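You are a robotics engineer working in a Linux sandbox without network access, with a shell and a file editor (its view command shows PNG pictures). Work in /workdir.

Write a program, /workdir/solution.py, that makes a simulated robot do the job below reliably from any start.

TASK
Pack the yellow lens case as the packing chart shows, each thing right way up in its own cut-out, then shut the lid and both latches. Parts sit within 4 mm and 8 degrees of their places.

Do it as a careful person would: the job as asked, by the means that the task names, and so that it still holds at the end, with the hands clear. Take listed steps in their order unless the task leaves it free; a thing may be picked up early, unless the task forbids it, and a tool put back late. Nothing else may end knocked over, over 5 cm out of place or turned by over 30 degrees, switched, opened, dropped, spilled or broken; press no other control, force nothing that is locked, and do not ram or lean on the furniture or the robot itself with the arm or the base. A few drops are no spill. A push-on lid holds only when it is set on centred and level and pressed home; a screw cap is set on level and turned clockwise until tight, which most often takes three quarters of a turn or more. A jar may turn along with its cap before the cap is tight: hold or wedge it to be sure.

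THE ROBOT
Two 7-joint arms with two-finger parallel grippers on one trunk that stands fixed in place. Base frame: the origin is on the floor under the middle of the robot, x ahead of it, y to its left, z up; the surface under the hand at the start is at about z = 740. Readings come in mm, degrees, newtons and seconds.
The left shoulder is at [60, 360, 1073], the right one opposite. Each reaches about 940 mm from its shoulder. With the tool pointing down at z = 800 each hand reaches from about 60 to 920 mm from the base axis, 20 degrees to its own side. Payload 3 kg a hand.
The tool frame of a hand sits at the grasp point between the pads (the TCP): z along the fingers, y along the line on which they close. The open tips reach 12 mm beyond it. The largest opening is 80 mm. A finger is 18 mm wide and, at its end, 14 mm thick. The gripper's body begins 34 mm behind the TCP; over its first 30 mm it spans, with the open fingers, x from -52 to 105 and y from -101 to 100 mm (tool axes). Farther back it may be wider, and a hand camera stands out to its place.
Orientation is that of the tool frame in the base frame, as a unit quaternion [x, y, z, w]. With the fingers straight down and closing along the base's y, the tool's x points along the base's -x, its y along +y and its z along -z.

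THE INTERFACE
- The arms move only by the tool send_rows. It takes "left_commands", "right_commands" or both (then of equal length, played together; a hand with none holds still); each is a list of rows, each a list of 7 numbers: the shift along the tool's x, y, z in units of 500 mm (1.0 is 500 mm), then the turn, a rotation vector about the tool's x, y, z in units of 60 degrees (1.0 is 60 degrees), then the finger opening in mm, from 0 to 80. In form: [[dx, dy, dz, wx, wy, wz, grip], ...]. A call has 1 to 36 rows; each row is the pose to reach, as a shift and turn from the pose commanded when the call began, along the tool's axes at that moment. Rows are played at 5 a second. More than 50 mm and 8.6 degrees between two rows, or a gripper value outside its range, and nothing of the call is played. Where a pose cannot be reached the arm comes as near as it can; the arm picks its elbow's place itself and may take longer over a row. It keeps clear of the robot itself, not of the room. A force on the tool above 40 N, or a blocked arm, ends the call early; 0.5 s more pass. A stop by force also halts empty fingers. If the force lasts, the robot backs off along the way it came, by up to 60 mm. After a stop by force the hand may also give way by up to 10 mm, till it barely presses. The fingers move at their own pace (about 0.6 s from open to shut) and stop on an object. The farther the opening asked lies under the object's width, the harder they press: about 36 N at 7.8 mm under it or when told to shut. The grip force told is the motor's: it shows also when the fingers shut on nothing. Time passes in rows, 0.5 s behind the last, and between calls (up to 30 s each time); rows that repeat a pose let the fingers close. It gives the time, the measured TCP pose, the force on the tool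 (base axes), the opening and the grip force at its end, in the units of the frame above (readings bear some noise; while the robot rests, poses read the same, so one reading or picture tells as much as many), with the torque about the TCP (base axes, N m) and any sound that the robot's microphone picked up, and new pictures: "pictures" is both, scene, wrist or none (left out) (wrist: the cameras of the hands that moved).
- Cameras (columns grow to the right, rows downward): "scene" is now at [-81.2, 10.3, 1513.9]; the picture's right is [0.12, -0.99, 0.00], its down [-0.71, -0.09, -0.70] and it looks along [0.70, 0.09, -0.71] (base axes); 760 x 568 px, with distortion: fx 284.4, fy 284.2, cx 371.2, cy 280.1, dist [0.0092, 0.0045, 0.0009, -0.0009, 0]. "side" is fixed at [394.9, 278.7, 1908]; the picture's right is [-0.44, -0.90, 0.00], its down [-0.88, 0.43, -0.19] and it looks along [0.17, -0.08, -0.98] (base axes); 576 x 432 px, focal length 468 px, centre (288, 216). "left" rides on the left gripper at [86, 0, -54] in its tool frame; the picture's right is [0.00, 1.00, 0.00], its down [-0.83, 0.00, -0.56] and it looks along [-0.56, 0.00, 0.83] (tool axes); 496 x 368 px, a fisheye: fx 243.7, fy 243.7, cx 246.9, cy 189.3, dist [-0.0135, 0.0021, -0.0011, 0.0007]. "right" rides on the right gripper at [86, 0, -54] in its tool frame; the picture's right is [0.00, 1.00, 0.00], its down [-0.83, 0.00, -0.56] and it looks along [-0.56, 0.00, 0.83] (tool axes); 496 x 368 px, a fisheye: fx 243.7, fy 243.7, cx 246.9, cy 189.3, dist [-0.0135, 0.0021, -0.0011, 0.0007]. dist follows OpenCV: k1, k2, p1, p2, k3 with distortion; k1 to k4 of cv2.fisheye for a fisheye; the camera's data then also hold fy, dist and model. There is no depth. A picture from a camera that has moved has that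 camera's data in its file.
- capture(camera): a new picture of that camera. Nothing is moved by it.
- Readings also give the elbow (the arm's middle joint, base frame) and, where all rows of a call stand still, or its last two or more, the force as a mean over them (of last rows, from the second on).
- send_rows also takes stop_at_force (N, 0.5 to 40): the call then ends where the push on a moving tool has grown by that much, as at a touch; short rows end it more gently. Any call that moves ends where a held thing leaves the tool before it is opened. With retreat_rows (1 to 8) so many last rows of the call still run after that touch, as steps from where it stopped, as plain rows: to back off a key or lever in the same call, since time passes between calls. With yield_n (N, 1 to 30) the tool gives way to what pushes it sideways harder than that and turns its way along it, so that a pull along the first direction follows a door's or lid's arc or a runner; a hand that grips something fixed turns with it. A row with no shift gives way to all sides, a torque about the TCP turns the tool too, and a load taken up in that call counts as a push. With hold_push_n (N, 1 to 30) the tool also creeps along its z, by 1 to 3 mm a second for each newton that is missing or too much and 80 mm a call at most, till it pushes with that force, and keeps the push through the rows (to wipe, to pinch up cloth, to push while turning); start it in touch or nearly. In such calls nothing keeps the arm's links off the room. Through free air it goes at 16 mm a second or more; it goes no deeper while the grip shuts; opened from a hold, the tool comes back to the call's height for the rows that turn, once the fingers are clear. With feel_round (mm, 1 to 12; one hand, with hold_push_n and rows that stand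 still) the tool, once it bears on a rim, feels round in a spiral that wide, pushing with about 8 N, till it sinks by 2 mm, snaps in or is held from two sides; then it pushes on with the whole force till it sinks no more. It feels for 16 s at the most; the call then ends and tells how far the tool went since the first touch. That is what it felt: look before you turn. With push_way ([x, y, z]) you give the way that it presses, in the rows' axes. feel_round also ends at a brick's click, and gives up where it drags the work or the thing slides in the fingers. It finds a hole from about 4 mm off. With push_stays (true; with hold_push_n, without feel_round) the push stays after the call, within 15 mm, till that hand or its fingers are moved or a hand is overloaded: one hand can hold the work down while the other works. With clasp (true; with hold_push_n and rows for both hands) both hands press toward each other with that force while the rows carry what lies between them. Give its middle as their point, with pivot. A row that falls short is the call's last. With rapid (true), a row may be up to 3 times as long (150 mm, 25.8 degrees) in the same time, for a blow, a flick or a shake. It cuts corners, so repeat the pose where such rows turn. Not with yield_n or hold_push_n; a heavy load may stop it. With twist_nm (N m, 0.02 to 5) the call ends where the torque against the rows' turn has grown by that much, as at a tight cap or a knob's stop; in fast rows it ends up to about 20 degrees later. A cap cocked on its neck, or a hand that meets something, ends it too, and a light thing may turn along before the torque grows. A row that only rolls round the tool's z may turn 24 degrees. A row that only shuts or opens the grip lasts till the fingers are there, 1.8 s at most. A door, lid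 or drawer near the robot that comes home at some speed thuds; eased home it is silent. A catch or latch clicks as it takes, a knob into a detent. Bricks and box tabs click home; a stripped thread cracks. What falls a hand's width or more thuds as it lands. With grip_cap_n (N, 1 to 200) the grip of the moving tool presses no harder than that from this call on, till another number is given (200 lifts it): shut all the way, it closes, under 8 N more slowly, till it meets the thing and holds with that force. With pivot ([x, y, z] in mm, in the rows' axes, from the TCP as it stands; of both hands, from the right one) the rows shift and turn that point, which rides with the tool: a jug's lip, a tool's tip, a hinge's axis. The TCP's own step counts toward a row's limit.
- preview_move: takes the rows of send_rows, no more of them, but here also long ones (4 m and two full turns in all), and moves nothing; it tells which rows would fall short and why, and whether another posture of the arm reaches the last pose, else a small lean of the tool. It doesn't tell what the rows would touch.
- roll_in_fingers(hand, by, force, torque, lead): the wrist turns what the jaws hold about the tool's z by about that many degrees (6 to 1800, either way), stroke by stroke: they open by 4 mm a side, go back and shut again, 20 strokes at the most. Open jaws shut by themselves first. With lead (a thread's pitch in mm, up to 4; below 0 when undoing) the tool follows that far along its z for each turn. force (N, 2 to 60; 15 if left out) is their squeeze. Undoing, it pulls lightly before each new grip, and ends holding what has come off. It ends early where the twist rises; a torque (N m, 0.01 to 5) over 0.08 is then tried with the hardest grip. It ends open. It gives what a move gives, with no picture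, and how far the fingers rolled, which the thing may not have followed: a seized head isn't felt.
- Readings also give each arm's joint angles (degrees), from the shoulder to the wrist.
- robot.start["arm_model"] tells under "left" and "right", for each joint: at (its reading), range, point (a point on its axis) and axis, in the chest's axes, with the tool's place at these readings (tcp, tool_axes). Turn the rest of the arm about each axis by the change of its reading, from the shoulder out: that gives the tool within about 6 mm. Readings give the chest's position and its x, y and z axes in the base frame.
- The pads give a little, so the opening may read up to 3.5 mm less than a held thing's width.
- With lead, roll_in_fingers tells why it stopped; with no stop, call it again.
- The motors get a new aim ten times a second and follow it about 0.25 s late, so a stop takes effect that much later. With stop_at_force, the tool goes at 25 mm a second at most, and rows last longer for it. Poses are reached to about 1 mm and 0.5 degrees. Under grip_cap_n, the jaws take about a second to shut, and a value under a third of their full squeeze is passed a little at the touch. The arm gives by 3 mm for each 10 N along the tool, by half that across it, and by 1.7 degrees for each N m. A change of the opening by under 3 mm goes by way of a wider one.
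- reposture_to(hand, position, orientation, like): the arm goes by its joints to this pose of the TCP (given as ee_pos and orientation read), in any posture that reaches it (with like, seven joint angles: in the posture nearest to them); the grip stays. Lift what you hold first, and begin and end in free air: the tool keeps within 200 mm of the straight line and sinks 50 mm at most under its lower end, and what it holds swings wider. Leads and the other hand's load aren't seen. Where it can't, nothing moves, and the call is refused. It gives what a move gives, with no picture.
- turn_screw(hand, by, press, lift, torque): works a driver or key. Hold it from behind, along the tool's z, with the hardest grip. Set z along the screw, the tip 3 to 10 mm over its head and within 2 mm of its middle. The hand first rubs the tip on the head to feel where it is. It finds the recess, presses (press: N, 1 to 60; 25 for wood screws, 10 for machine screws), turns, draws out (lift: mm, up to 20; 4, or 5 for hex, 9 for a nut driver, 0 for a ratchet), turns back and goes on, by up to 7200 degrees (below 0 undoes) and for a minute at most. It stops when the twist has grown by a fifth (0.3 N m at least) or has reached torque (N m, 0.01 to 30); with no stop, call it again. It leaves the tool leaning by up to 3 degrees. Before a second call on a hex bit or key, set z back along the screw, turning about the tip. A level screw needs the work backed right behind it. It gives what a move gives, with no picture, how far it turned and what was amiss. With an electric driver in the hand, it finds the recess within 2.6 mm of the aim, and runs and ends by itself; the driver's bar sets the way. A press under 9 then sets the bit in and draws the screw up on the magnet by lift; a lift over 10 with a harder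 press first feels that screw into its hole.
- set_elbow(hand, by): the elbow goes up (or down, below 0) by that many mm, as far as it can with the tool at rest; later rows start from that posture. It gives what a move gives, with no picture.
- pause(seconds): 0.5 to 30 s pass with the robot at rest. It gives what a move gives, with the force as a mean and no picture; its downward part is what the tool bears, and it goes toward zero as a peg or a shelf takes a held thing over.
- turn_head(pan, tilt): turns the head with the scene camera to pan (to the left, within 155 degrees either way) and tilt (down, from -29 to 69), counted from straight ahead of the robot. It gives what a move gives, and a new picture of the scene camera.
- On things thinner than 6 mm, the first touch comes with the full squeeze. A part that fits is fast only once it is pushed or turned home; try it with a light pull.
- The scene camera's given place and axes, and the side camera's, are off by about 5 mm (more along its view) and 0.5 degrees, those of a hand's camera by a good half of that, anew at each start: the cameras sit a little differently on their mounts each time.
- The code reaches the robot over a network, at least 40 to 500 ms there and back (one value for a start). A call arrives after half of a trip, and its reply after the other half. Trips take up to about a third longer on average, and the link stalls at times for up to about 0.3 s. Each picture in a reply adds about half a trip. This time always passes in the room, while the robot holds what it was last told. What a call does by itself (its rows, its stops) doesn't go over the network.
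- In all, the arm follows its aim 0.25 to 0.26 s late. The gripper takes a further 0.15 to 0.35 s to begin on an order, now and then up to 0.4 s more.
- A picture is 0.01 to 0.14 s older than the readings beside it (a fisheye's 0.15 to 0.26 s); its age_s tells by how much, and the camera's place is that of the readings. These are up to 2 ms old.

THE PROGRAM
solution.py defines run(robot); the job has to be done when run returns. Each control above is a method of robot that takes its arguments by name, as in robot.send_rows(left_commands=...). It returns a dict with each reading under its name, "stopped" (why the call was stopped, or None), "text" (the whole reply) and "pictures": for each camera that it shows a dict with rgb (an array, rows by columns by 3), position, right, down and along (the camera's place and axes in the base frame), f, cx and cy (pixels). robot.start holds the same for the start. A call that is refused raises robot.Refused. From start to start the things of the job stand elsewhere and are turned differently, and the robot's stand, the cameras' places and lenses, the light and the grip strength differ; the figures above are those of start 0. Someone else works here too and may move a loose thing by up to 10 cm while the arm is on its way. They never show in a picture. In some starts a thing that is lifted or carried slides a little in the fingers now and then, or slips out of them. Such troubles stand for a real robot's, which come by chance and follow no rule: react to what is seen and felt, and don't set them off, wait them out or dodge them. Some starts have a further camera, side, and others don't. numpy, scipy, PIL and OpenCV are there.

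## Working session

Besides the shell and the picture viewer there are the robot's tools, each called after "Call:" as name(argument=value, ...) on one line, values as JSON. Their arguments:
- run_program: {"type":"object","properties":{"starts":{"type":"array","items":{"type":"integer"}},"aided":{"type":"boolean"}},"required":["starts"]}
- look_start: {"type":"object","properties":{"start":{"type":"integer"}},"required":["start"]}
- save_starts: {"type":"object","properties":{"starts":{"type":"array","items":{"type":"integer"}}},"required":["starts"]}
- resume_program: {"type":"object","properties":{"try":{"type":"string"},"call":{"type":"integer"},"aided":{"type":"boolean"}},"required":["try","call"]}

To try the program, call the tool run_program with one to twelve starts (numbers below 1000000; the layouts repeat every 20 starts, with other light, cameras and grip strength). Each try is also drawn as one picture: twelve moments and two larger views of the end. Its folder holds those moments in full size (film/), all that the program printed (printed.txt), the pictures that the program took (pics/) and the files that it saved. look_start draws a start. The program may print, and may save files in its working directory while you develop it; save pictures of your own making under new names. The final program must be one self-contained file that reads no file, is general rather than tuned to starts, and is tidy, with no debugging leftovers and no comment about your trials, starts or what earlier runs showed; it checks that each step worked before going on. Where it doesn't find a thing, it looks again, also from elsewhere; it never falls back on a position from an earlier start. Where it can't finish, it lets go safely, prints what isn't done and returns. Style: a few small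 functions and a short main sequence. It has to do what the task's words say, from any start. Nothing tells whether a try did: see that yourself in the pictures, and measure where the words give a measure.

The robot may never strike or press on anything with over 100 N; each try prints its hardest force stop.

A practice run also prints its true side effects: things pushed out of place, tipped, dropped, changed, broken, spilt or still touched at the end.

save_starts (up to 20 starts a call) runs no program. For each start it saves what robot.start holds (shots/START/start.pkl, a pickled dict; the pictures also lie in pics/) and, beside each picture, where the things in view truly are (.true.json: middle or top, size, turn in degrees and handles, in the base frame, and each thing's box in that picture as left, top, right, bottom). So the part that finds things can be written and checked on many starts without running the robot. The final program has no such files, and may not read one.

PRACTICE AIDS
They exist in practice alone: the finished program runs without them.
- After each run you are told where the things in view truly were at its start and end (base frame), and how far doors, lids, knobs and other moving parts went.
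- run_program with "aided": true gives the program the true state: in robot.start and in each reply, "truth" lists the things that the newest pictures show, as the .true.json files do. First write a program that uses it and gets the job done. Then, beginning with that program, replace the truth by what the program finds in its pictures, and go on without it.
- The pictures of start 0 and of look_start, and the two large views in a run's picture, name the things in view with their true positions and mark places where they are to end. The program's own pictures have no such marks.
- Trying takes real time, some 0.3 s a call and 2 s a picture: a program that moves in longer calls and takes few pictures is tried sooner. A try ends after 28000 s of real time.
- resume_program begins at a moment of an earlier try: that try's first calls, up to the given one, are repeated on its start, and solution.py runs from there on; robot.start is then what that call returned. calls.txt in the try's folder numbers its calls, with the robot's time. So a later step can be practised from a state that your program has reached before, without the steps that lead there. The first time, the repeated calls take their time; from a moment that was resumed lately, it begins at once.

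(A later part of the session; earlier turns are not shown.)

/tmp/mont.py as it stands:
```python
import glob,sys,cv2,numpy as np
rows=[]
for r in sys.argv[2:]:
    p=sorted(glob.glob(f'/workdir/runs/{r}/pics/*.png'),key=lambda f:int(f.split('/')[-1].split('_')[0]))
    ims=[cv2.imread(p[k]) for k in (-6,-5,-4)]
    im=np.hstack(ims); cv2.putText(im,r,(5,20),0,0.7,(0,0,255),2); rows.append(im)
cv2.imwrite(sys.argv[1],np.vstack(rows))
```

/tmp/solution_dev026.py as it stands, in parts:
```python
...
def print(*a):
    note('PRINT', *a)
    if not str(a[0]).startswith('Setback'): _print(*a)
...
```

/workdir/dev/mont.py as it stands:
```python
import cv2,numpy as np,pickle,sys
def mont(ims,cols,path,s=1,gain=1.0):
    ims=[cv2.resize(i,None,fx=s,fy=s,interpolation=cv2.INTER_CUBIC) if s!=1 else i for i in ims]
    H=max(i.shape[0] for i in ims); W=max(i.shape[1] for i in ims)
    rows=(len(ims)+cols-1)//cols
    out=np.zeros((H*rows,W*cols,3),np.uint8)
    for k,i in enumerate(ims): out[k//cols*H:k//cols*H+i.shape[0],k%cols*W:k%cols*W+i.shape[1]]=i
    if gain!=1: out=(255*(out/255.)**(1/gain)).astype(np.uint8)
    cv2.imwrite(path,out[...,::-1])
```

View /tmp/m035.png

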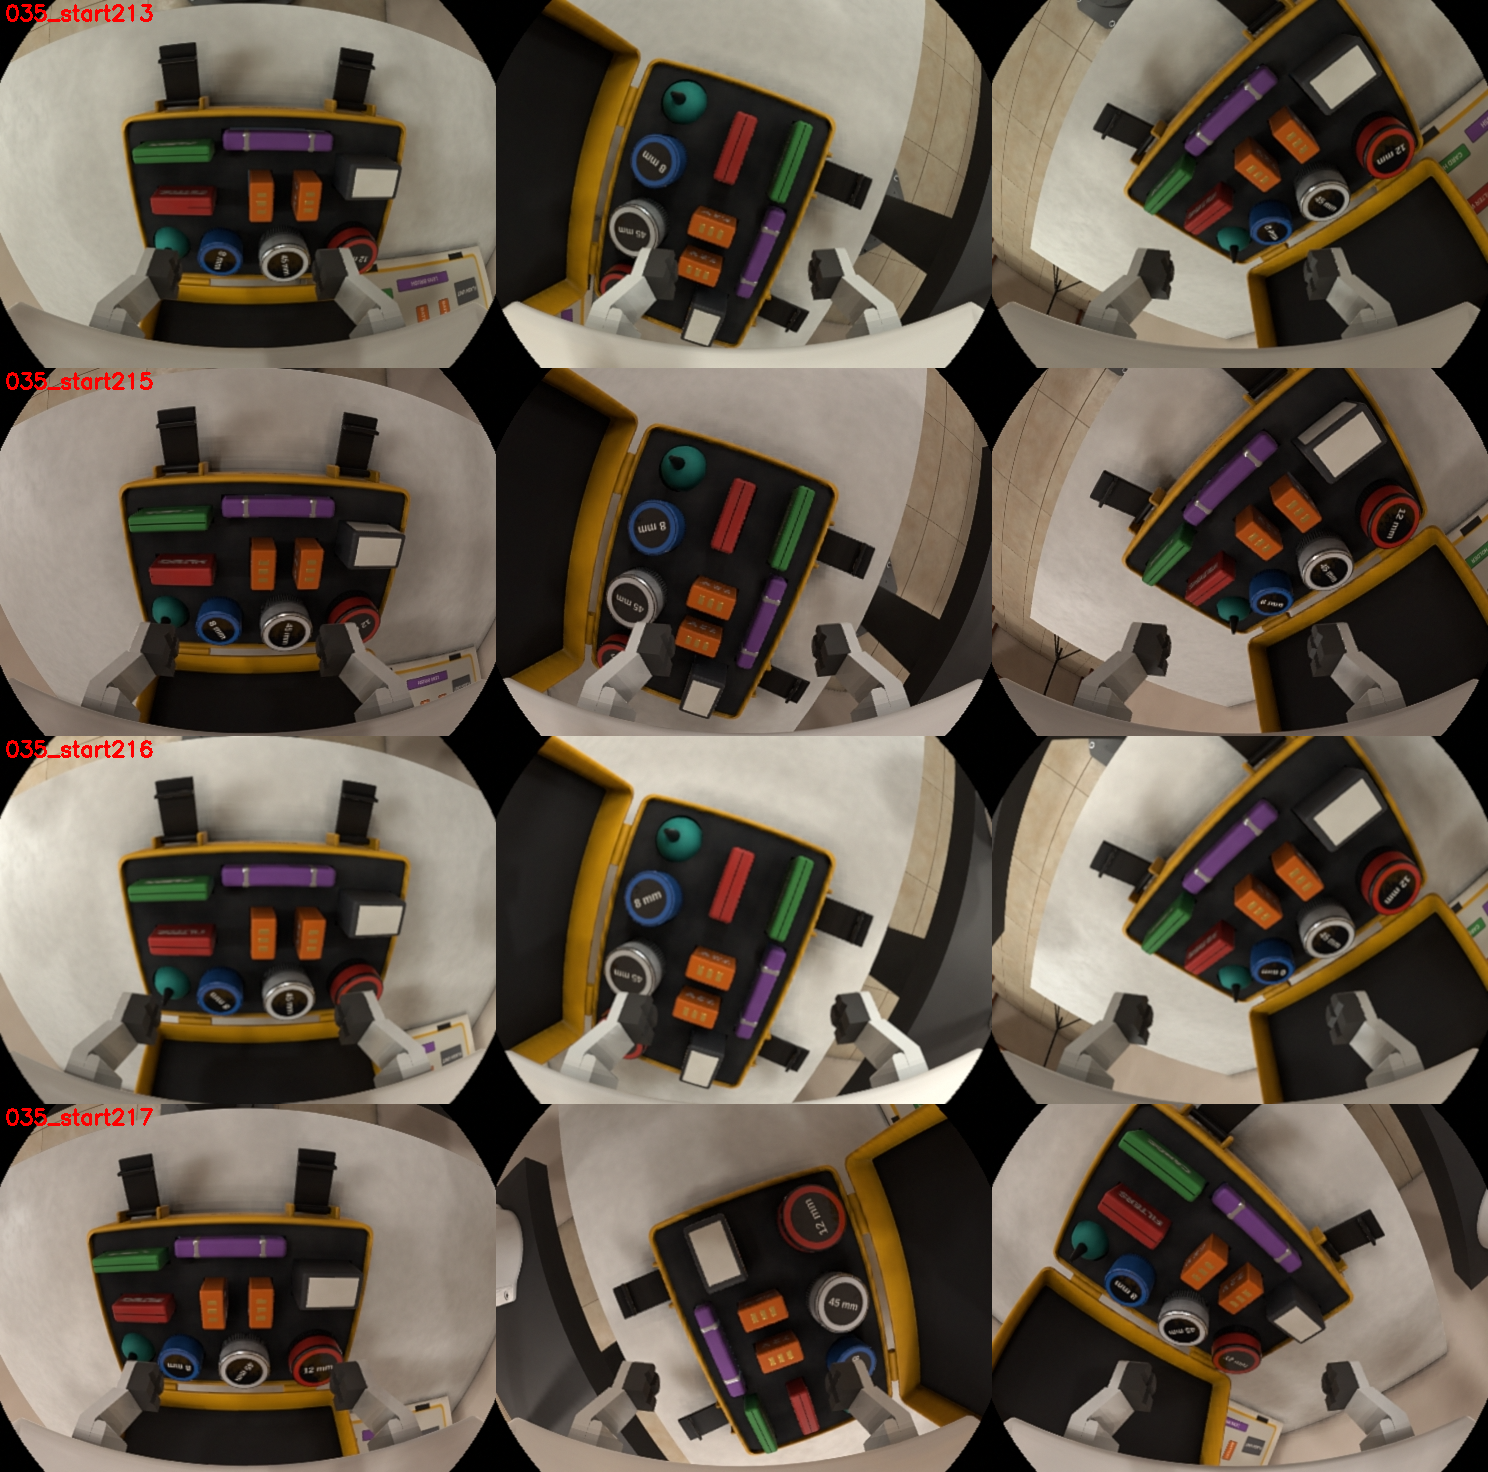

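Call:
run_program(starts=[200,201,202,203,204,205,206,207,208,209])

```text
start 200: the program ran to its end; ended at 893 s after 491 calls; force stops 0; side effects: none; picture: runs/036_start200/film.png
truly, at the start (base frame, mm): wide lens middle [764.0, -128.0, 770.0], turned 77.0 degrees; portrait lens middle [822.0, 296.0, 778.0], turned -19.0 degrees; fisheye lens middle [716.0, 316.0, 765.0], turned 21.0 degrees; air blower middle [718.0, -215.0, 783.0], turned 171.0 degrees; flash unit middle [530.0, -131.0, 777.0], turned -6.0 degrees; orange battery middle [618.0, -97.0, 767.0], turned 17.0 degrees; orange battery middle [539.0, 421.0, 767.0], turned -142.0 degrees; filter wallet middle [838.0, 462.0, 769.0], turned -143.0 degrees; card holder middle [728.0, -325.0, 763.0], turned -157.0 degrees; lens brush middle [726.0, 520.0, 751.0], turned -56.0 degrees; left lens case latch middle [531.0, 183.0, 776.0], turned to 70.0 degrees (shut 0.0, open 70.0); yellow lens case middle [657.0, 98.0, 772.0], turned -90.0 degrees; lens case lid middle [813.0, 98.0, 898.0], turned to 100.0 degrees (shut 0.0, open 100.0); right lens case latch middle [531.0, 13.0, 776.0], turned to 70.0 degrees (shut 0.0, open 70.0)
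truly, at the end (base frame, mm): wide lens middle [707.0, 193.0, 800.0], turned 61.0 degrees; portrait lens middle [709.0, 116.0, 794.0], turned 7.0 degrees; fisheye lens middle [707.0, 51.0, 801.0], turned 30.0 degrees; air blower middle [708.0, -7.0, 793.0], turned 173.0 degrees; flash unit middle [621.0, 190.0, 795.0], turned 90.0 degrees; orange battery middle [642.0, 90.0, 799.0], turned -90.0 degrees; orange battery middle [642.0, 132.0, 799.0], turned -90.0 degrees; filter wallet middle [649.0, 18.0, 797.0], turned -90.0 degrees; card holder middle [599.0, 12.0, 801.0], turned -90.0 degrees; lens brush middle [591.0, 104.0, 801.0], turned -90.0 degrees
truly, parts that move: left lens case latch turns from 0 (shut) to 70 (open) degrees: 70 at the start, -0 to 70 on the way, 0 at the end; lens case lid turns from 0 (shut) to 100 (open) degrees: 100 at the start, -0 to 100 on the way, -0 at the end; right lens case latch turns from 0 (shut) to 70 (open) degrees: 70 at the start, 0 to 70 on the way, 0 at the end
Setback: the wide lens is not where it was.
Setback: the left arm stopped: stopped (left hand): the held thing left the tool; the commanded pose is now the measured one.
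Setback: the left arm stopped: stopped in row 7 (left hand): the held thing left the tool; the commanded pose is now the measured one.
The case is packed, and its lid and both latches are shut.

start 201: the program ran to its end; ended at 556 s after 317 calls; force stops 0; side effects: none; picture: runs/036_start201/film.png
truly, at the start (base frame, mm): wide lens middle [592.0, -267.0, 770.0], turned -110.0 degrees; portrait lens middle [718.0, 237.0, 778.0], turned 50.0 degrees; fisheye lens middle [501.0, 174.0, 765.0], turned 68.0 degrees; air blower middle [552.0, -370.0, 783.0], turned -106.0 degrees; flash unit middle [724.0, -276.0, 777.0], turned 63.0 degrees; orange battery middle [426.0, -220.0, 767.0], turned -12.0 degrees; orange battery middle [577.0, 197.0, 767.0], turned -2.0 degrees; filter wallet middle [433.0, 238.0, 769.0], turned -173.0 degrees; card holder middle [470.0, -347.0, 763.0], turned 76.0 degrees; lens brush middle [398.0, 88.0, 751.0], turned -38.0 degrees; lens case lid middle [713.0, -52.0, 898.0], turned to 100.0 degrees (shut 0.0, open 100.0); left lens case latch middle [431.0, 33.0, 776.0], turned to 70.0 degrees (shut 0.0, open 70.0); yellow lens case middle [557.0, -52.0, 772.0], turned -90.0 degrees; right lens case latch middle [431.0, -137.0, 776.0], turned to 70.0 degrees (shut 0.0, open 70.0); packing chart middle [917.0, 259.0, 873.0], turned -86.0 degrees
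truly, at the end (base frame, mm): wide lens middle [608.0, 41.0, 800.0], turned -135.0 degrees; portrait lens middle [607.0, -35.0, 794.0], turned 80.0 degrees; fisheye lens middle [607.0, -101.0, 801.0], turned 101.0 degrees; flash unit middle [522.0, 39.0, 795.0], turned 90.0 degrees; orange battery middle [543.0, -61.0, 799.0], turned -90.0 degrees; orange battery middle [543.0, -18.0, 799.0], turned 90.0 degrees; filter wallet middle [548.0, -131.0, 797.0], turned 90.0 degrees; lens brush middle [493.0, -46.0, 801.0], turned 90.0 degrees; right lens case latch middle [455.0, -137.0, 800.0], turned to 0.1 degrees (shut 0.0, open 70.0); left lens case latch middle [456.0, 33.0, 800.0], turned to 0.0 degrees (shut 0.0, open 70.0)
truly, parts that move: lens case lid turns from 0 (shut) to 100 (open) degrees: 100 at the start, -0 to 100 on the way, -0 at the end; left lens case latch turns from 0 (shut) to 70 (open) degrees: 70 at the start, 0 to 70 on the way, 0 at the end; right lens case latch turns from 0 (shut) to 70 (open) degrees: 70 at the start, 0.1 to 70 on the way, 0.1 at the end
Setback: things have moved near the lens brush.
The case is packed, and its lid and both latches are shut.

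start 202: the program ran to its end; ended at 645 s after 328 calls; force stops 0; side effects: none; picture: runs/036_start202/film.png
truly, at the start (base frame, mm): wide lens middle [748.0, -164.0, 770.0], turned 132.0 degrees; portrait lens middle [558.0, 338.0, 778.0], turned -106.0 degrees; fisheye lens middle [446.0, 218.0, 765.0], turned -3.0 degrees; air blower middle [430.0, -546.0, 783.0], turned 173.0 degrees; flash unit middle [358.0, -191.0, 777.0], turned -12.0 degrees; orange battery middle [519.0, -503.0, 767.0], turned -137.0 degrees; orange battery middle [354.0, 130.0, 767.0], turned -102.0 degrees; filter wallet middle [489.0, 417.0, 769.0], turned 5.0 degrees; card holder middle [453.0, -264.0, 763.0], turned -20.0 degrees; lens brush middle [455.0, 333.0, 751.0], turned 173.0 degrees; packing chart middle [814.0, 220.0, 873.0], turned -93.0 degrees; lens case lid middle [663.0, -52.0, 898.0], turned to 100.0 degrees (shut 0.0, open 100.0); right lens case latch middle [381.0, -137.0, 776.0], turned to 70.0 degrees (shut 0.0, open 70.0); yellow lens case middle [507.0, -52.0, 772.0], turned -90.0 degrees; left lens case latch middle [381.0, 33.0, 776.0], turned to 70.0 degrees (shut 0.0, open 70.0)
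truly, at the end (base frame, mm): wide lens middle [559.0, 42.0, 800.0], turned -35.0 degrees; fisheye lens middle [557.0, -100.0, 801.0], turned 20.0 degrees; air blower middle [557.0, -157.0, 793.0], turned -155.0 degrees; flash unit middle [474.0, 41.0, 795.0], turned 89.0 degrees; orange battery middle [494.0, -16.0, 799.0], turned -91.0 degrees; filter wallet middle [497.0, -130.0, 797.0], turned -90.0 degrees; card holder middle [450.0, -136.0, 801.0], turned 90.0 degrees; lens brush middle [443.0, -44.0, 801.0], turned 90.0 degrees; left lens case latch middle [408.0, 36.0, 800.0], turned to 0.0 degrees (shut 0.0, open 70.0); right lens case latch middle [405.0, -134.0, 800.0], turned to 0.1 degrees (shut 0.0, open 70.0)
truly, parts that move: lens case lid turns from 0 (shut) to 100 (open) degrees: 100 at the start, -0 to 100 on the way, -0 at the end; right lens case latch turns from 0 (shut) to 70 (open) degrees: 70 at the start, 0.1 to 70 on the way, 0.1 at the end; left lens case latch turns from 0 (shut) to 70 (open) degrees: 70 at the start, -0 to 70 on the way, 0 at the end
The case is packed, and its lid and both latches are shut.

start 203: the program ran to its end; ended at 821 s after 411 calls; force stops 0; side effects: none; picture: runs/036_start203/film.png
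truly, at the start (base frame, mm): wide lens middle [682.0, -27.0, 770.0], turned -138.0 degrees; portrait lens middle [606.0, 591.0, 778.0], turned 76.0 degrees; fisheye lens middle [522.0, 310.0, 765.0], turned -9.0 degrees; air blower middle [725.0, -146.0, 783.0], turned -49.0 degrees; flash unit middle [571.0, -155.0, 777.0], turned 149.0 degrees; orange battery middle [619.0, -305.0, 767.0], turned -52.0 degrees; orange battery middle [456.0, 298.0, 767.0], turned 54.0 degrees; filter wallet middle [663.0, 360.0, 769.0], turned 134.0 degrees; card holder middle [398.0, -198.0, 763.0], turned 102.0 degrees; lens brush middle [353.0, 439.0, 751.0], turned -114.0 degrees; lens case lid middle [663.0, 98.0, 898.0], turned to 100.0 degrees (shut 0.0, open 100.0); left lens case latch middle [381.0, 183.0, 776.0], turned to 70.0 degrees (shut 0.0, open 70.0); yellow lens case middle [507.0, 98.0, 772.0], turned -90.0 degrees; right lens case latch middle [381.0, 13.0, 776.0], turned to 70.0 degrees (shut 0.0, open 70.0)
truly, at the end (base frame, mm): portrait lens middle [558.0, 116.0, 794.0], turned 15.0 degrees; fisheye lens middle [558.0, 50.0, 801.0], turned 6.0 degrees; air blower middle [558.0, -8.0, 793.0], turned -47.0 degrees; flash unit middle [472.0, 189.0, 795.0], turned -90.0 degrees; orange battery middle [493.0, 90.0, 799.0], turned -90.0 degrees; orange battery middle [492.0, 131.0, 799.0], turned 90.0 degrees; filter wallet middle [498.0, 17.0, 797.0], turned 90.0 degrees; card holder middle [450.0, 11.0, 801.0], turned 90.0 degrees; lens brush middle [443.0, 104.0, 801.0], turned 90.0 degrees; right lens case latch middle [406.0, 13.0, 800.0], turned to 0.0 degrees (shut 0.0, open 70.0); left lens case latch middle [406.0, 183.0, 800.0], turned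 to 0.0 degrees (shut 0.0, open 70.0)
truly, parts that move: lens case lid turns from 0 (shut) to 100 (open) degrees: 100 at the start, -0 to 100 on the way, -0 at the end; left lens case latch turns from 0 (shut) to 70 (open) degrees: 70 at the start, 0 to 70 on the way, 0 at the end; right lens case latch turns from 0 (shut) to 70 (open) degrees: 70 at the start, 0 to 70 on the way, 0 at the end
Setback: the right arm stopped: stopped (right hand): the held thing left the tool; the commanded pose is now the measured one.
The case is packed, and its lid and both latches are shut.

start 204: the program ran to its end; ended at 703 s after 423 calls; force stops 0; side effects: none; picture: runs/036_start204/film.png
truly, at the start (base frame, mm): wide lens middle [562.0, -255.0, 770.0], turned -73.0 degrees; portrait lens middle [646.0, 423.0, 778.0], turned -75.0 degrees; fisheye lens middle [429.0, 208.0, 765.0], turned 38.0 degrees; air blower middle [792.0, -311.0, 783.0], turned -37.0 degrees; flash unit middle [414.0, -525.0, 777.0], turned 62.0 degrees; orange battery middle [335.0, -287.0, 767.0], turned -180.0 degrees; orange battery middle [604.0, 195.0, 767.0], turned 6.0 degrees; filter wallet middle [654.0, 307.0, 769.0], turned 173.0 degrees; card holder middle [424.0, -287.0, 763.0], turned -16.0 degrees; lens brush middle [515.0, 262.0, 751.0], turned -61.0 degrees; lens case lid middle [663.0, -52.0, 898.0], turned to 100.0 degrees (shut 0.0, open 100.0); left lens case latch middle [381.0, 33.0, 776.0], turned to 70.0 degrees (shut 0.0, open 70.0); yellow lens case middle [507.0, -52.0, 772.0], turned -90.0 degrees; right lens case latch middle [381.0, -137.0, 776.0], turned to 70.0 degrees (shut 0.0, open 70.0); packing chart middle [832.0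, 229.0, 873.0], turned -90.0 degrees
truly, at the end (base frame, mm): wide lens middle [558.0, 42.0, 800.0], turned -134.0 degrees; portrait lens middle [557.0, -33.0, 794.0], turned -62.0 degrees; fisheye lens middle [556.0, -98.0, 801.0], turned -77.0 degrees; air blower middle [556.0, -156.0, 793.0], turned -108.0 degrees; flash unit middle [473.0, 42.0, 795.0], turned 89.0 degrees; orange battery middle [491.0, -58.0, 799.0], turned 89.0 degrees; orange battery middle [492.0, -17.0, 799.0], turned 89.0 degrees; filter wallet middle [497.0, -129.0, 797.0], turned 89.0 degrees; card holder middle [449.0, -136.0, 801.0], turned 89.0 degrees; lens brush middle [442.0, -43.0, 801.0], turned -91.0 degrees; left lens case latch middle [406.0, 37.0, 800.0], turned to 0.0 degrees (shut 0.0, open 70.0); right lens case latch middle [403.0, -133.0, 800.0], turned to 0.0 degrees (shut 0.0, open 70.0)
truly, parts that move: lens case lid turns from 0 (shut) to 100 (open) degrees: 100 at the start, -0 to 100 on the way, -0 at the end; left lens case latch turns from 0 (shut) to 70 (open) degrees: 70 at the start, -0 to 70 on the way, 0 at the end; right lens case latch turns from 0 (shut) to 70 (open) degrees: 70 at the start, -0 to 70 on the way, 0 at the end
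Setback: the fisheye lens is not where it was.
Setback: the right arm stopped: stopped in row 7 (right hand): the held thing left the tool; the commanded pose is now the measured one.
The case is packed, and its lid and both latches are shut.

start 205: the program ran to its end; ended at 765 s after 390 calls; force stops 0; side effects: none; picture: runs/036_start205/film.png
truly, at the start (base frame, mm): wide lens middle [788.0, -37.0, 770.0], turned 156.0 degrees; portrait lens middle [688.0, 506.0, 778.0], turned -141.0 degrees; fisheye lens middle [520.0, 372.0, 765.0], turned -40.0 degrees; air blower middle [700.0, -303.0, 783.0], turned 36.0 degrees; flash unit middle [487.0, -191.0, 777.0], turned 30.0 degrees; orange battery middle [406.0, -284.0, 767.0], turned -33.0 degrees; orange battery middle [730.0, 242.0, 767.0], turned 116.0 degrees; filter wallet middle [496.0, 523.0, 769.0], turned 134.0 degrees; card holder middle [639.0, -181.0, 763.0], turned -176.0 degrees; lens brush middle [418.0, 355.0, 751.0], turned 75.0 degrees; lens case lid middle [713.0, 98.0, 898.0], turned to 100.0 degrees (shut 0.0, open 100.0); left lens case latch middle [431.0, 183.0, 776.0], turned to 70.0 degrees (shut 0.0, open 70.0); yellow lens case middle [557.0, 98.0, 772.0], turned -90.0 degrees; right lens case latch middle [431.0, 13.0, 776.0], turned to 70.0 degrees (shut 0.0, open 70.0)
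truly, at the end (base frame, mm): wide lens middle [608.0, 191.0, 800.0], turned 37.0 degrees; portrait lens middle [606.0, 115.0, 794.0], turned -129.0 degrees; fisheye lens middle [606.0, 49.0, 801.0], turned -33.0 degrees; air blower middle [606.0, -7.0, 793.0], turned 46.0 degrees; flash unit middle [521.0, 191.0, 795.0], turned 89.0 degrees; orange battery middle [541.0, 90.0, 799.0], turned -91.0 degrees; orange battery middle [541.0, 132.0, 799.0], turned 89.0 degrees; filter wallet middle [545.0, 18.0, 797.0], turned 89.0 degrees; card holder middle [497.0, 14.0, 801.0], turned -91.0 degrees; lens brush middle [491.0, 105.0, 801.0], turned -90.0 degrees; left lens case latch middle [456.0, 185.0, 800.0], turned to 0.0 degrees (shut 0.0, open 70.0); right lens case latch middle [453.0, 15.0, 800.0], turned to 0.0 degrees (shut 0.0, open 70.0)
truly, parts that move: lens case lid turns from 0 (shut) to 100 (open) degrees: 100 at the start, -0 to 100 on the way, -0 at the end; left lens case latch turns from 0 (shut) to 70 (open) degrees: 70 at the start, 0 to 70 on the way, 0 at the end; right lens case latch turns from 0 (shut) to 70 (open) degrees: 70 at the start, 0 to 70 on the way, 0 at the end
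The case is packed, and its lid and both latches are shut.

start 206: the program ran to its end; ended at 698 s after 327 calls; force stops 0; side effects: none; picture: runs/036_start206/film.png
truly, at the start (base frame, mm): wide lens middle [642.0, -220.0, 770.0], turned -17.0 degrees; portrait lens middle [574.0, 366.0, 778.0], turned -156.0 degrees; fisheye lens middle [431.0, 239.0, 765.0], turned 82.0 degrees; air blower middle [619.0, -354.0, 783.0], turned 177.0 degrees; flash unit middle [509.0, -234.0, 777.0], turned 20.0 degrees; orange battery middle [686.0, -435.0, 767.0], turned -97.0 degrees; orange battery middle [738.0, 465.0, 767.0], turned 119.0 degrees; filter wallet middle [617.0, 291.0, 769.0], turned 136.0 degrees; card holder middle [497.0, -315.0, 763.0], turned 53.0 degrees; lens brush middle [531.0, 262.0, 751.0], turned -56.0 degrees; lens case lid middle [713.0, 48.0, 898.0], turned to 100.0 degrees (shut 0.0, open 100.0); yellow lens case middle [557.0, 48.0, 772.0], turned -90.0 degrees; left lens case latch middle [431.0, 133.0, 776.0], turned to 70.0 degrees (shut 0.0, open 70.0); right lens case latch middle [431.0, -37.0, 776.0], turned to 70.0 degrees (shut 0.0, open 70.0); packing chart middle [889.0, 311.0, 873.0], turned -91.0 degrees
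truly, at the end (base frame, mm): wide lens middle [607.0, 142.0, 800.0], turned -30.0 degrees; portrait lens middle [607.0, 66.0, 794.0], turned -135.0 degrees; fisheye lens middle [605.0, 0.0, 801.0], turned -114.0 degrees; air blower middle [606.0, -58.0, 793.0], turned -174.0 degrees; flash unit middle [521.0, 141.0, 795.0], turned 90.0 degrees; orange battery middle [540.0, 40.0, 799.0], turned -90.0 degrees; orange battery middle [541.0, 83.0, 799.0], turned 90.0 degrees; filter wallet middle [546.0, -31.0, 797.0], turned 89.0 degrees; card holder middle [498.0, -37.0, 801.0], turned 90.0 degrees; lens brush middle [491.0, 55.0, 801.0], turned -90.0 degrees; left lens case latch middle [455.0, 134.0, 800.0], turned to 0.0 degrees (shut 0.0, open 70.0); right lens case latch middle [453.0, -36.0, 800.0], turned to 0.1 degrees (shut 0.0, open 70.0)
truly, parts that move: lens case lid turns from 0 (shut) to 100 (open) degrees: 100 at the start, -0 to 100 on the way, -0 at the end; left lens case latch turns from 0 (shut) to 70 (open) degrees: 70 at the start, -0 to 70 on the way, 0 at the end; right lens case latch turns from 0 (shut) to 70 (open) degrees: 70 at the start, 0.1 to 70 on the way, 0.1 at the end
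The case is packed, and its lid and both latches are shut.

start 207: the program ran to its end; ended at 666 s after 366 calls; force stops 0; side effects: none; picture: runs/036_start207/film.png
truly, at the start (base frame, mm): wide lens middle [826.0, -238.0, 770.0], turned 12.0 degrees; portrait lens middle [724.0, 450.0, 778.0], turned -154.0 degrees; fisheye lens middle [707.0, 318.0, 765.0], turned -105.0 degrees; air blower middle [600.0, -274.0, 783.0], turned 143.0 degrees; flash unit middle [519.0, -205.0, 777.0], turned 17.0 degrees; orange battery middle [669.0, -301.0, 767.0], turned 65.0 degrees; orange battery middle [533.0, 223.0, 767.0], turned 165.0 degrees; filter wallet middle [556.0, 337.0, 769.0], turned -177.0 degrees; card holder middle [521.0, -467.0, 763.0], turned 45.0 degrees; lens brush middle [527.0, 420.0, 751.0], turned -91.0 degrees; right lens case latch middle [531.0, -87.0, 776.0], turned to 70.0 degrees (shut 0.0, open 70.0); lens case lid middle [813.0, -2.0, 898.0], turned to 100.0 degrees (shut 0.0, open 100.0); left lens case latch middle [531.0, 83.0, 776.0], turned to 70.0 degrees (shut 0.0, open 70.0); packing chart middle [919.0, 312.0, 873.0], turned -99.0 degrees; yellow lens case middle [657.0, -2.0, 772.0], turned -90.0 degrees
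truly, at the end (base frame, mm): wide lens middle [707.0, 92.0, 800.0], turned -33.0 degrees; portrait lens middle [706.0, 17.0, 794.0], turned -140.0 degrees; fisheye lens middle [706.0, -51.0, 801.0], turned -92.0 degrees; air blower middle [706.0, -106.0, 793.0], turned 160.0 degrees; flash unit middle [620.0, 90.0, 795.0], turned 90.0 degrees; orange battery middle [639.0, -10.0, 799.0], turned 90.0 degrees; orange battery middle [640.0, 32.0, 799.0], turned -90.0 degrees; filter wallet middle [646.0, -81.0, 797.0], turned 90.0 degrees; card holder middle [598.0, -88.0, 801.0], turned 90.0 degrees; lens brush middle [591.0, 4.0, 801.0], turned -90.0 degrees
truly, parts that move: right lens case latch turns from 0 (shut) to 70 (open) degrees: 70 at the start, 0.1 to 70 on the way, 0.1 at the end; lens case lid turns from 0 (shut) to 100 (open) degrees: 100 at the start, -0 to 100 on the way, -0 at the end; left lens case latch turns from 0 (shut) to 70 (open) degrees: 70 at the start, -0 to 70 on the way, 0 at the end
Setback: the fisheye lens is not where it was.
The case is packed, and its lid and both latches are shut.

start 208: the program ran to its end; ended at 964 s after 501 calls; force stops 0; side effects: none; picture: runs/036_start208/film.png
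truly, at the start (base frame, mm): wide lens middle [783.0, -193.0, 770.0], turned -98.0 degrees; portrait lens middle [593.0, 335.0, 778.0], turned 35.0 degrees; fisheye lens middle [625.0, 227.0, 765.0], turned -65.0 degrees; air blower middle [471.0, -369.0, 783.0], turned -17.0 degrees; flash unit middle [527.0, -198.0, 777.0], turned 30.0 degrees; orange battery middle [634.0, -320.0, 767.0], turned -121.0 degrees; orange battery middle [720.0, 454.0, 767.0], turned -102.0 degrees; filter wallet middle [454.0, 166.0, 769.0], turned -134.0 degrees; card holder middle [902.0, -257.0, 763.0], turned 135.0 degrees; lens brush middle [497.0, 327.0, 751.0], turned 46.0 degrees; right lens case latch middle [481.0, -87.0, 776.0], turned to 70.0 degrees (shut 0.0, open 70.0); left lens case latch middle [481.0, 83.0, 776.0], turned to 70.0 degrees (shut 0.0, open 70.0); lens case lid middle [763.0, -2.0, 898.0], turned to 100.0 degrees (shut 0.0, open 100.0); yellow lens case middle [607.0, -2.0, 772.0], turned -90.0 degrees
truly, at the end (base frame, mm): wide lens middle [657.0, 91.0, 800.0], turned 106.0 degrees; portrait lens middle [656.0, 16.0, 794.0], turned 57.0 degrees; fisheye lens middle [657.0, -51.0, 801.0], turned -40.0 degrees; air blower middle [657.0, -107.0, 793.0], turned -10.0 degrees; flash unit middle [571.0, 89.0, 795.0], turned 90.0 degrees; orange battery middle [592.0, -11.0, 799.0], turned -90.0 degrees; orange battery middle [591.0, 32.0, 799.0], turned -90.0 degrees; filter wallet middle [597.0, -82.0, 797.0], turned -90.0 degrees; card holder middle [549.0, -87.0, 801.0], turned -90.0 degrees; lens brush middle [542.0, 4.0, 801.0], turned -90.0 degrees; left lens case latch middle [505.0, 83.0, 800.0], turned to 0.0 degrees (shut 0.0, open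 70.0); right lens case latch middle [504.0, -87.0, 800.0], turned to 0.0 degrees (shut 0.0, open 70.0)
truly, parts that move: right lens case latch turns from 0 (shut) to 70 (open) degrees: 70 at the start, -0 to 70 on the way, 0 at the end; left lens case latch turns from 0 (shut) to 70 (open) degrees: 70 at the start, 0 to 70 on the way, 0 at the end; lens case lid turns from 0 (shut) to 100 (open) degrees: 100 at the start, -0 to 100 on the way, -0 at the end
Setback: the right arm stopped: stopped (right hand): the held thing left the tool; the commanded pose is now the measured one.
Setback: the right arm stopped: stopped in row 7 (right hand): the held thing left the tool; the commanded pose is now the measured one.
The case is packed, and its lid and both latches are shut.

start 209: the program ran to its end; ended at 952 s after 520 calls; force stops 0; side effects: none; picture: runs/036_start209/film.png
truly, at the start (base frame, mm): wide lens middle [700.0, -287.0, 770.0], turned 175.0 degrees; portrait lens middle [727.0, 426.0, 778.0], turned 109.0 degrees; fisheye lens middle [755.0, 252.0, 765.0], turned -126.0 degrees; air blower middle [794.0, -394.0, 783.0], turned 80.0 degrees; flash unit middle [609.0, -346.0, 777.0], turned -168.0 degrees; orange battery middle [599.0, -260.0, 767.0], turned 80.0 degrees; orange battery middle [587.0, 339.0, 767.0], turned 147.0 degrees; filter wallet middle [648.0, 471.0, 769.0], turned 95.0 degrees; card holder middle [538.0, -239.0, 763.0], turned 73.0 degrees; lens brush middle [599.0, 287.0, 751.0], turned 6.0 degrees; lens case lid middle [813.0, 48.0, 898.0], turned to 100.0 degrees (shut 0.0, open 100.0); left lens case latch middle [531.0, 133.0, 776.0], turned to 70.0 degrees (shut 0.0, open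 70.0); yellow lens case middle [657.0, 48.0, 772.0], turned -90.0 degrees; right lens case latch middle [531.0, -37.0, 776.0], turned to 70.0 degrees (shut 0.0, open 70.0)
truly, at the end (base frame, mm): wide lens middle [707.0, 142.0, 800.0], turned -103.0 degrees; portrait lens middle [708.0, 65.0, 794.0], turned 128.0 degrees; fisheye lens middle [707.0, -1.0, 801.0], turned -111.0 degrees; air blower middle [707.0, -56.0, 793.0], turned 98.0 degrees; flash unit middle [621.0, 140.0, 795.0], turned -90.0 degrees; orange battery middle [642.0, 40.0, 799.0], turned 90.0 degrees; orange battery middle [641.0, 82.0, 799.0], turned 90.0 degrees; filter wallet middle [646.0, -31.0, 797.0], turned 90.0 degrees; card holder middle [599.0, -38.0, 801.0], turned 89.0 degrees; lens brush middle [593.0, 54.0, 801.0], turned -90.0 degrees; left lens case latch middle [556.0, 134.0, 800.0], turned to 0.0 degrees (shut 0.0, open 70.0)
truly, parts that move: lens case lid turns from 0 (shut) to 100 (open) degrees: 100 at the start, -0 to 100 on the way, -0 at the end; left lens case latch turns from 0 (shut) to 70 (open) degrees: 70 at the start, 0 to 70 on the way, 0 at the end; right lens case latch turns from 0 (shut) to 70 (open) degrees: 70 at the start, 0 to 70 on the way, 0 at the end
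Setback: the right arm stopped: stopped in row 7 (right hand): the held thing left the tool; the commanded pose is now the measured one.
Setback: the left arm stopped: stopped in row 7 (left hand): the held thing left the tool; the commanded pose is now the measured one.
Setback: the filter wallet is not where it was.
The case is packed, and its lid and both latches are shut.
```

```bash
cd /workdir; python3 /tmp/mont.py /tmp/m036.png 036_start201 036_start202 036_start203; ls runs/036_start201; cat runs/03[56]_*/printed.txt | grep -c "left the tool"; grep -l "left the tool" runs/03[56]_*/printed.txt | wc -l; cat runs/03[56]_*/printed.txt | grep -v "left the tool" | sort | uniq -c
python3 - <<'E'
import numpy as np
seat=dict(w=(46,94),p=(46,18),f=(46,-48),b=(46,-105),fl=(-40,92),b1=(-20,34),b2=(-20,-8),wa=(-14,-80),c=(-62,-86),br=(-70,6))
K=list(seat)
N=None
D={
200:[(707,193),(709,116),(707,51),(708,-7),(621,190),(642,132),(642,90),(649,18),(599,12),(591,104)],
201:[(608,41),(607,-35),(607,-101),N,(522,39),(543,-18),(543,-61),(548,-131),N,(493,-46)],
202:[(559,42),N,(557,-100),(557,-157),(474,41),(494,-16),N,(497,-130),(450,-136),(443,-44)],
203:[N,(558,116),(558,50),(558,-8),(472,189),(492,131),(493,90),(498,17),(450,11),(443,104)],
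204:[(558,42),(557,-33),(556,-98),(556,-156),(473,42),(492,-17),(491,-58),(497,-129),(449,-136),(442,-43)],
205:[(608,191),(606,115),(606,49),(606,-7),(521,191),(541,132),(541,90),(545,18),(497,14),(491,105)],
206:[(607,142),(607,66),(605,0),(606,-58),(521,141),(541,83),(540,40),(546,-31),(498,-37),(491,55)],
207:[(707,92),(706,17),(706,-51),(706,-106),(620,90),(640,32),(639,-10),(646,-81),(598,-88),(591,4)],
208:[(657,91),(656,16),(657,-51),(657,-107),(571,89),(591,32),(592,-11),(597,-82),(549,-87),(542,4)],
209:[(707,142),(708,65),(707,-1),(707,-56),(621,140),(641,82),(642,40),(646,-31),(599,-38),(593,54)],
210:[(706,191),(708,115),(707,49),(707,-7),(620,189),(640,131),(641,89),(648,17),(600,11),(591,103)],
211:[(605,41),(606,-34),(606,-101),(606,-158),(520,39),(540,-19),(539,-61),(545,-133),(498,-139),(490,-47)],
212:[(506,191),(507,115),(508,48),(509,-8),(421,188),(441,130),(442,88),(449,16),(400,10),(391,102)],
213:[(656,141),(658,65),(656,0),N,(570,141),(591,82),(592,40),(596,-32),(549,-37),(542,55)],
214:[(506,142),(506,67),(506,0),(506,-57),(420,141),(440,82),(439,40),(446,-32),(398,-37),(391,55)],
215:[(658,41),(657,-34),(657,-101),N,(571,41),(592,-18),(592,-59),(598,-131),(549,-137),N],
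216:[(559,142),(558,66),(558,-1),(557,-57),(473,141),(493,83),(492,41),(497,-32),(449,-38),N],
217:[(507,190),(506,115),(507,48),(506,-9),(421,189),(441,131),(442,89),N,(399,11),(391,103)],
218:[(607,241),(608,165),(607,98),(608,42),(521,238),(542,181),(541,138),(548,67),(500,60),(492,152)],
219:[(656,140),(656,64),(657,-2),(657,-57),(569,138),(590,80),(591,38),(597,-34),(549,-40),(540,51)]}
for s,v in D.items():
    A=np.array([seat[k] for k,p in zip(K,v) if p],float);B=np.array([p for p in v if p],float)
    a,b=A-A.mean(0),B-B.mean(0); t=np.arctan2((a[:,0]*b[:,1]-a[:,1]*b[:,0]).sum(),(a*b).sum())
    R=np.array([[np.cos(t),-np.sin(t)],[np.sin(t),np.cos(t)]])
    print(s,'worst %.1f mm'%np.linalg.norm(a@R.T-b,axis=1).max(),'case turn %.1f'%np.degrees(t))
E
```

```text
calls.txt
film
film.png
pics
printed.txt
solution.py
18
8
      1 Setback: the filter wallet did not come down freely.
      1 Setback: the filter wallet is not where it was.
      1 Setback: the filter wallet sat askew in the fingers.
      4 Setback: the fisheye lens is not where it was.
      2 Setback: the wide lens is not where it was.
      1 Setback: things have moved near the lens brush.
     20 The case is packed, and its lid and both latches are shut.
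200 worst 1.5 mm case turn 0.2
201 worst 1.5 mm case turn -0.2
202 worst 1.2 mm case turn -0.9
203 worst 1.0 mm case turn 0.0
204 worst 1.3 mm case turn -0.7
205 worst 1.2 mm case turn -0.8
206 worst 1.1 mm case turn -0.5
207 worst 1.1 mm case turn -0.1
208 worst 1.2 mm case turn -0.1
209 worst 1.7 mm case turn -0.2
210 worst 1.2 mm case turn 0.4
211 worst 0.9 mm case turn 0.1
212 worst 0.8 mm case turn 0.6
213 worst 1.5 mm case turn -0.2
214 worst 1.1 mm case turn -0.1
215 worst 1.2 mm case turn -0.3
216 worst 0.9 mm case turn -0.6
217 worst 1.2 mm case turn -0.2
218 worst 1.1 mm case turn 0.3
219 worst 1.5 mm case turn 0.5
```

View /tmp/m036.png

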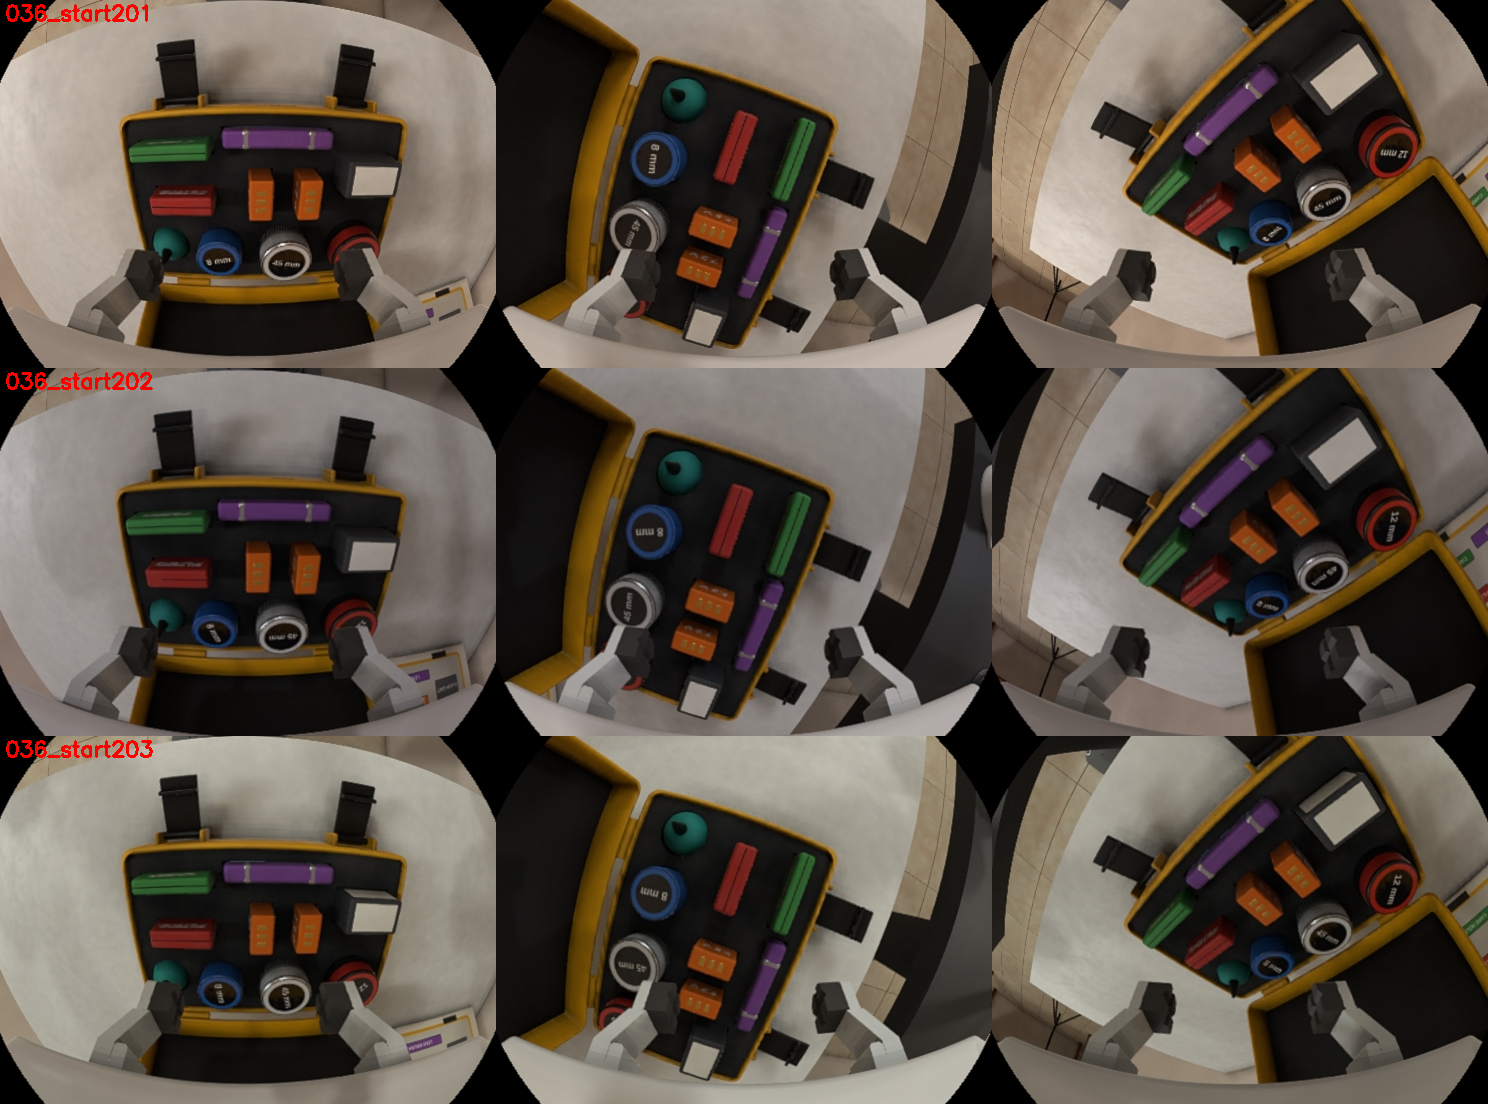

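```bash
cd /workdir && python3 /tmp/mont.py /tmp/m036b.png 036_start200 036_start204 036_start208 036_start209 035_start210; md5sum solution.py dev/solution_final035.py runs/036_start209/solution.py runs/035_start210/solution.py; grep -nE "open\(|pickle|truth|note\(|start [0-9]|import " solution.py
```

```text
eb246587fcc08138f82778d95879df21  solution.py
eb246587fcc08138f82778d95879df21  dev/solution_final035.py
eb246587fcc08138f82778d95879df21  runs/036_start209/solution.py
eb246587fcc08138f82778d95879df21  runs/035_start210/solution.py
6:import itertools
7:from contextlib import suppress
8:from dataclasses import dataclass, field
9:from functools import partial
11:import cv2
12:import numpy as np
13:from scipy.ndimage import map_coordinates
14:from scipy.spatial import cKDTree
15:from scipy.spatial.transform import Rotation
```

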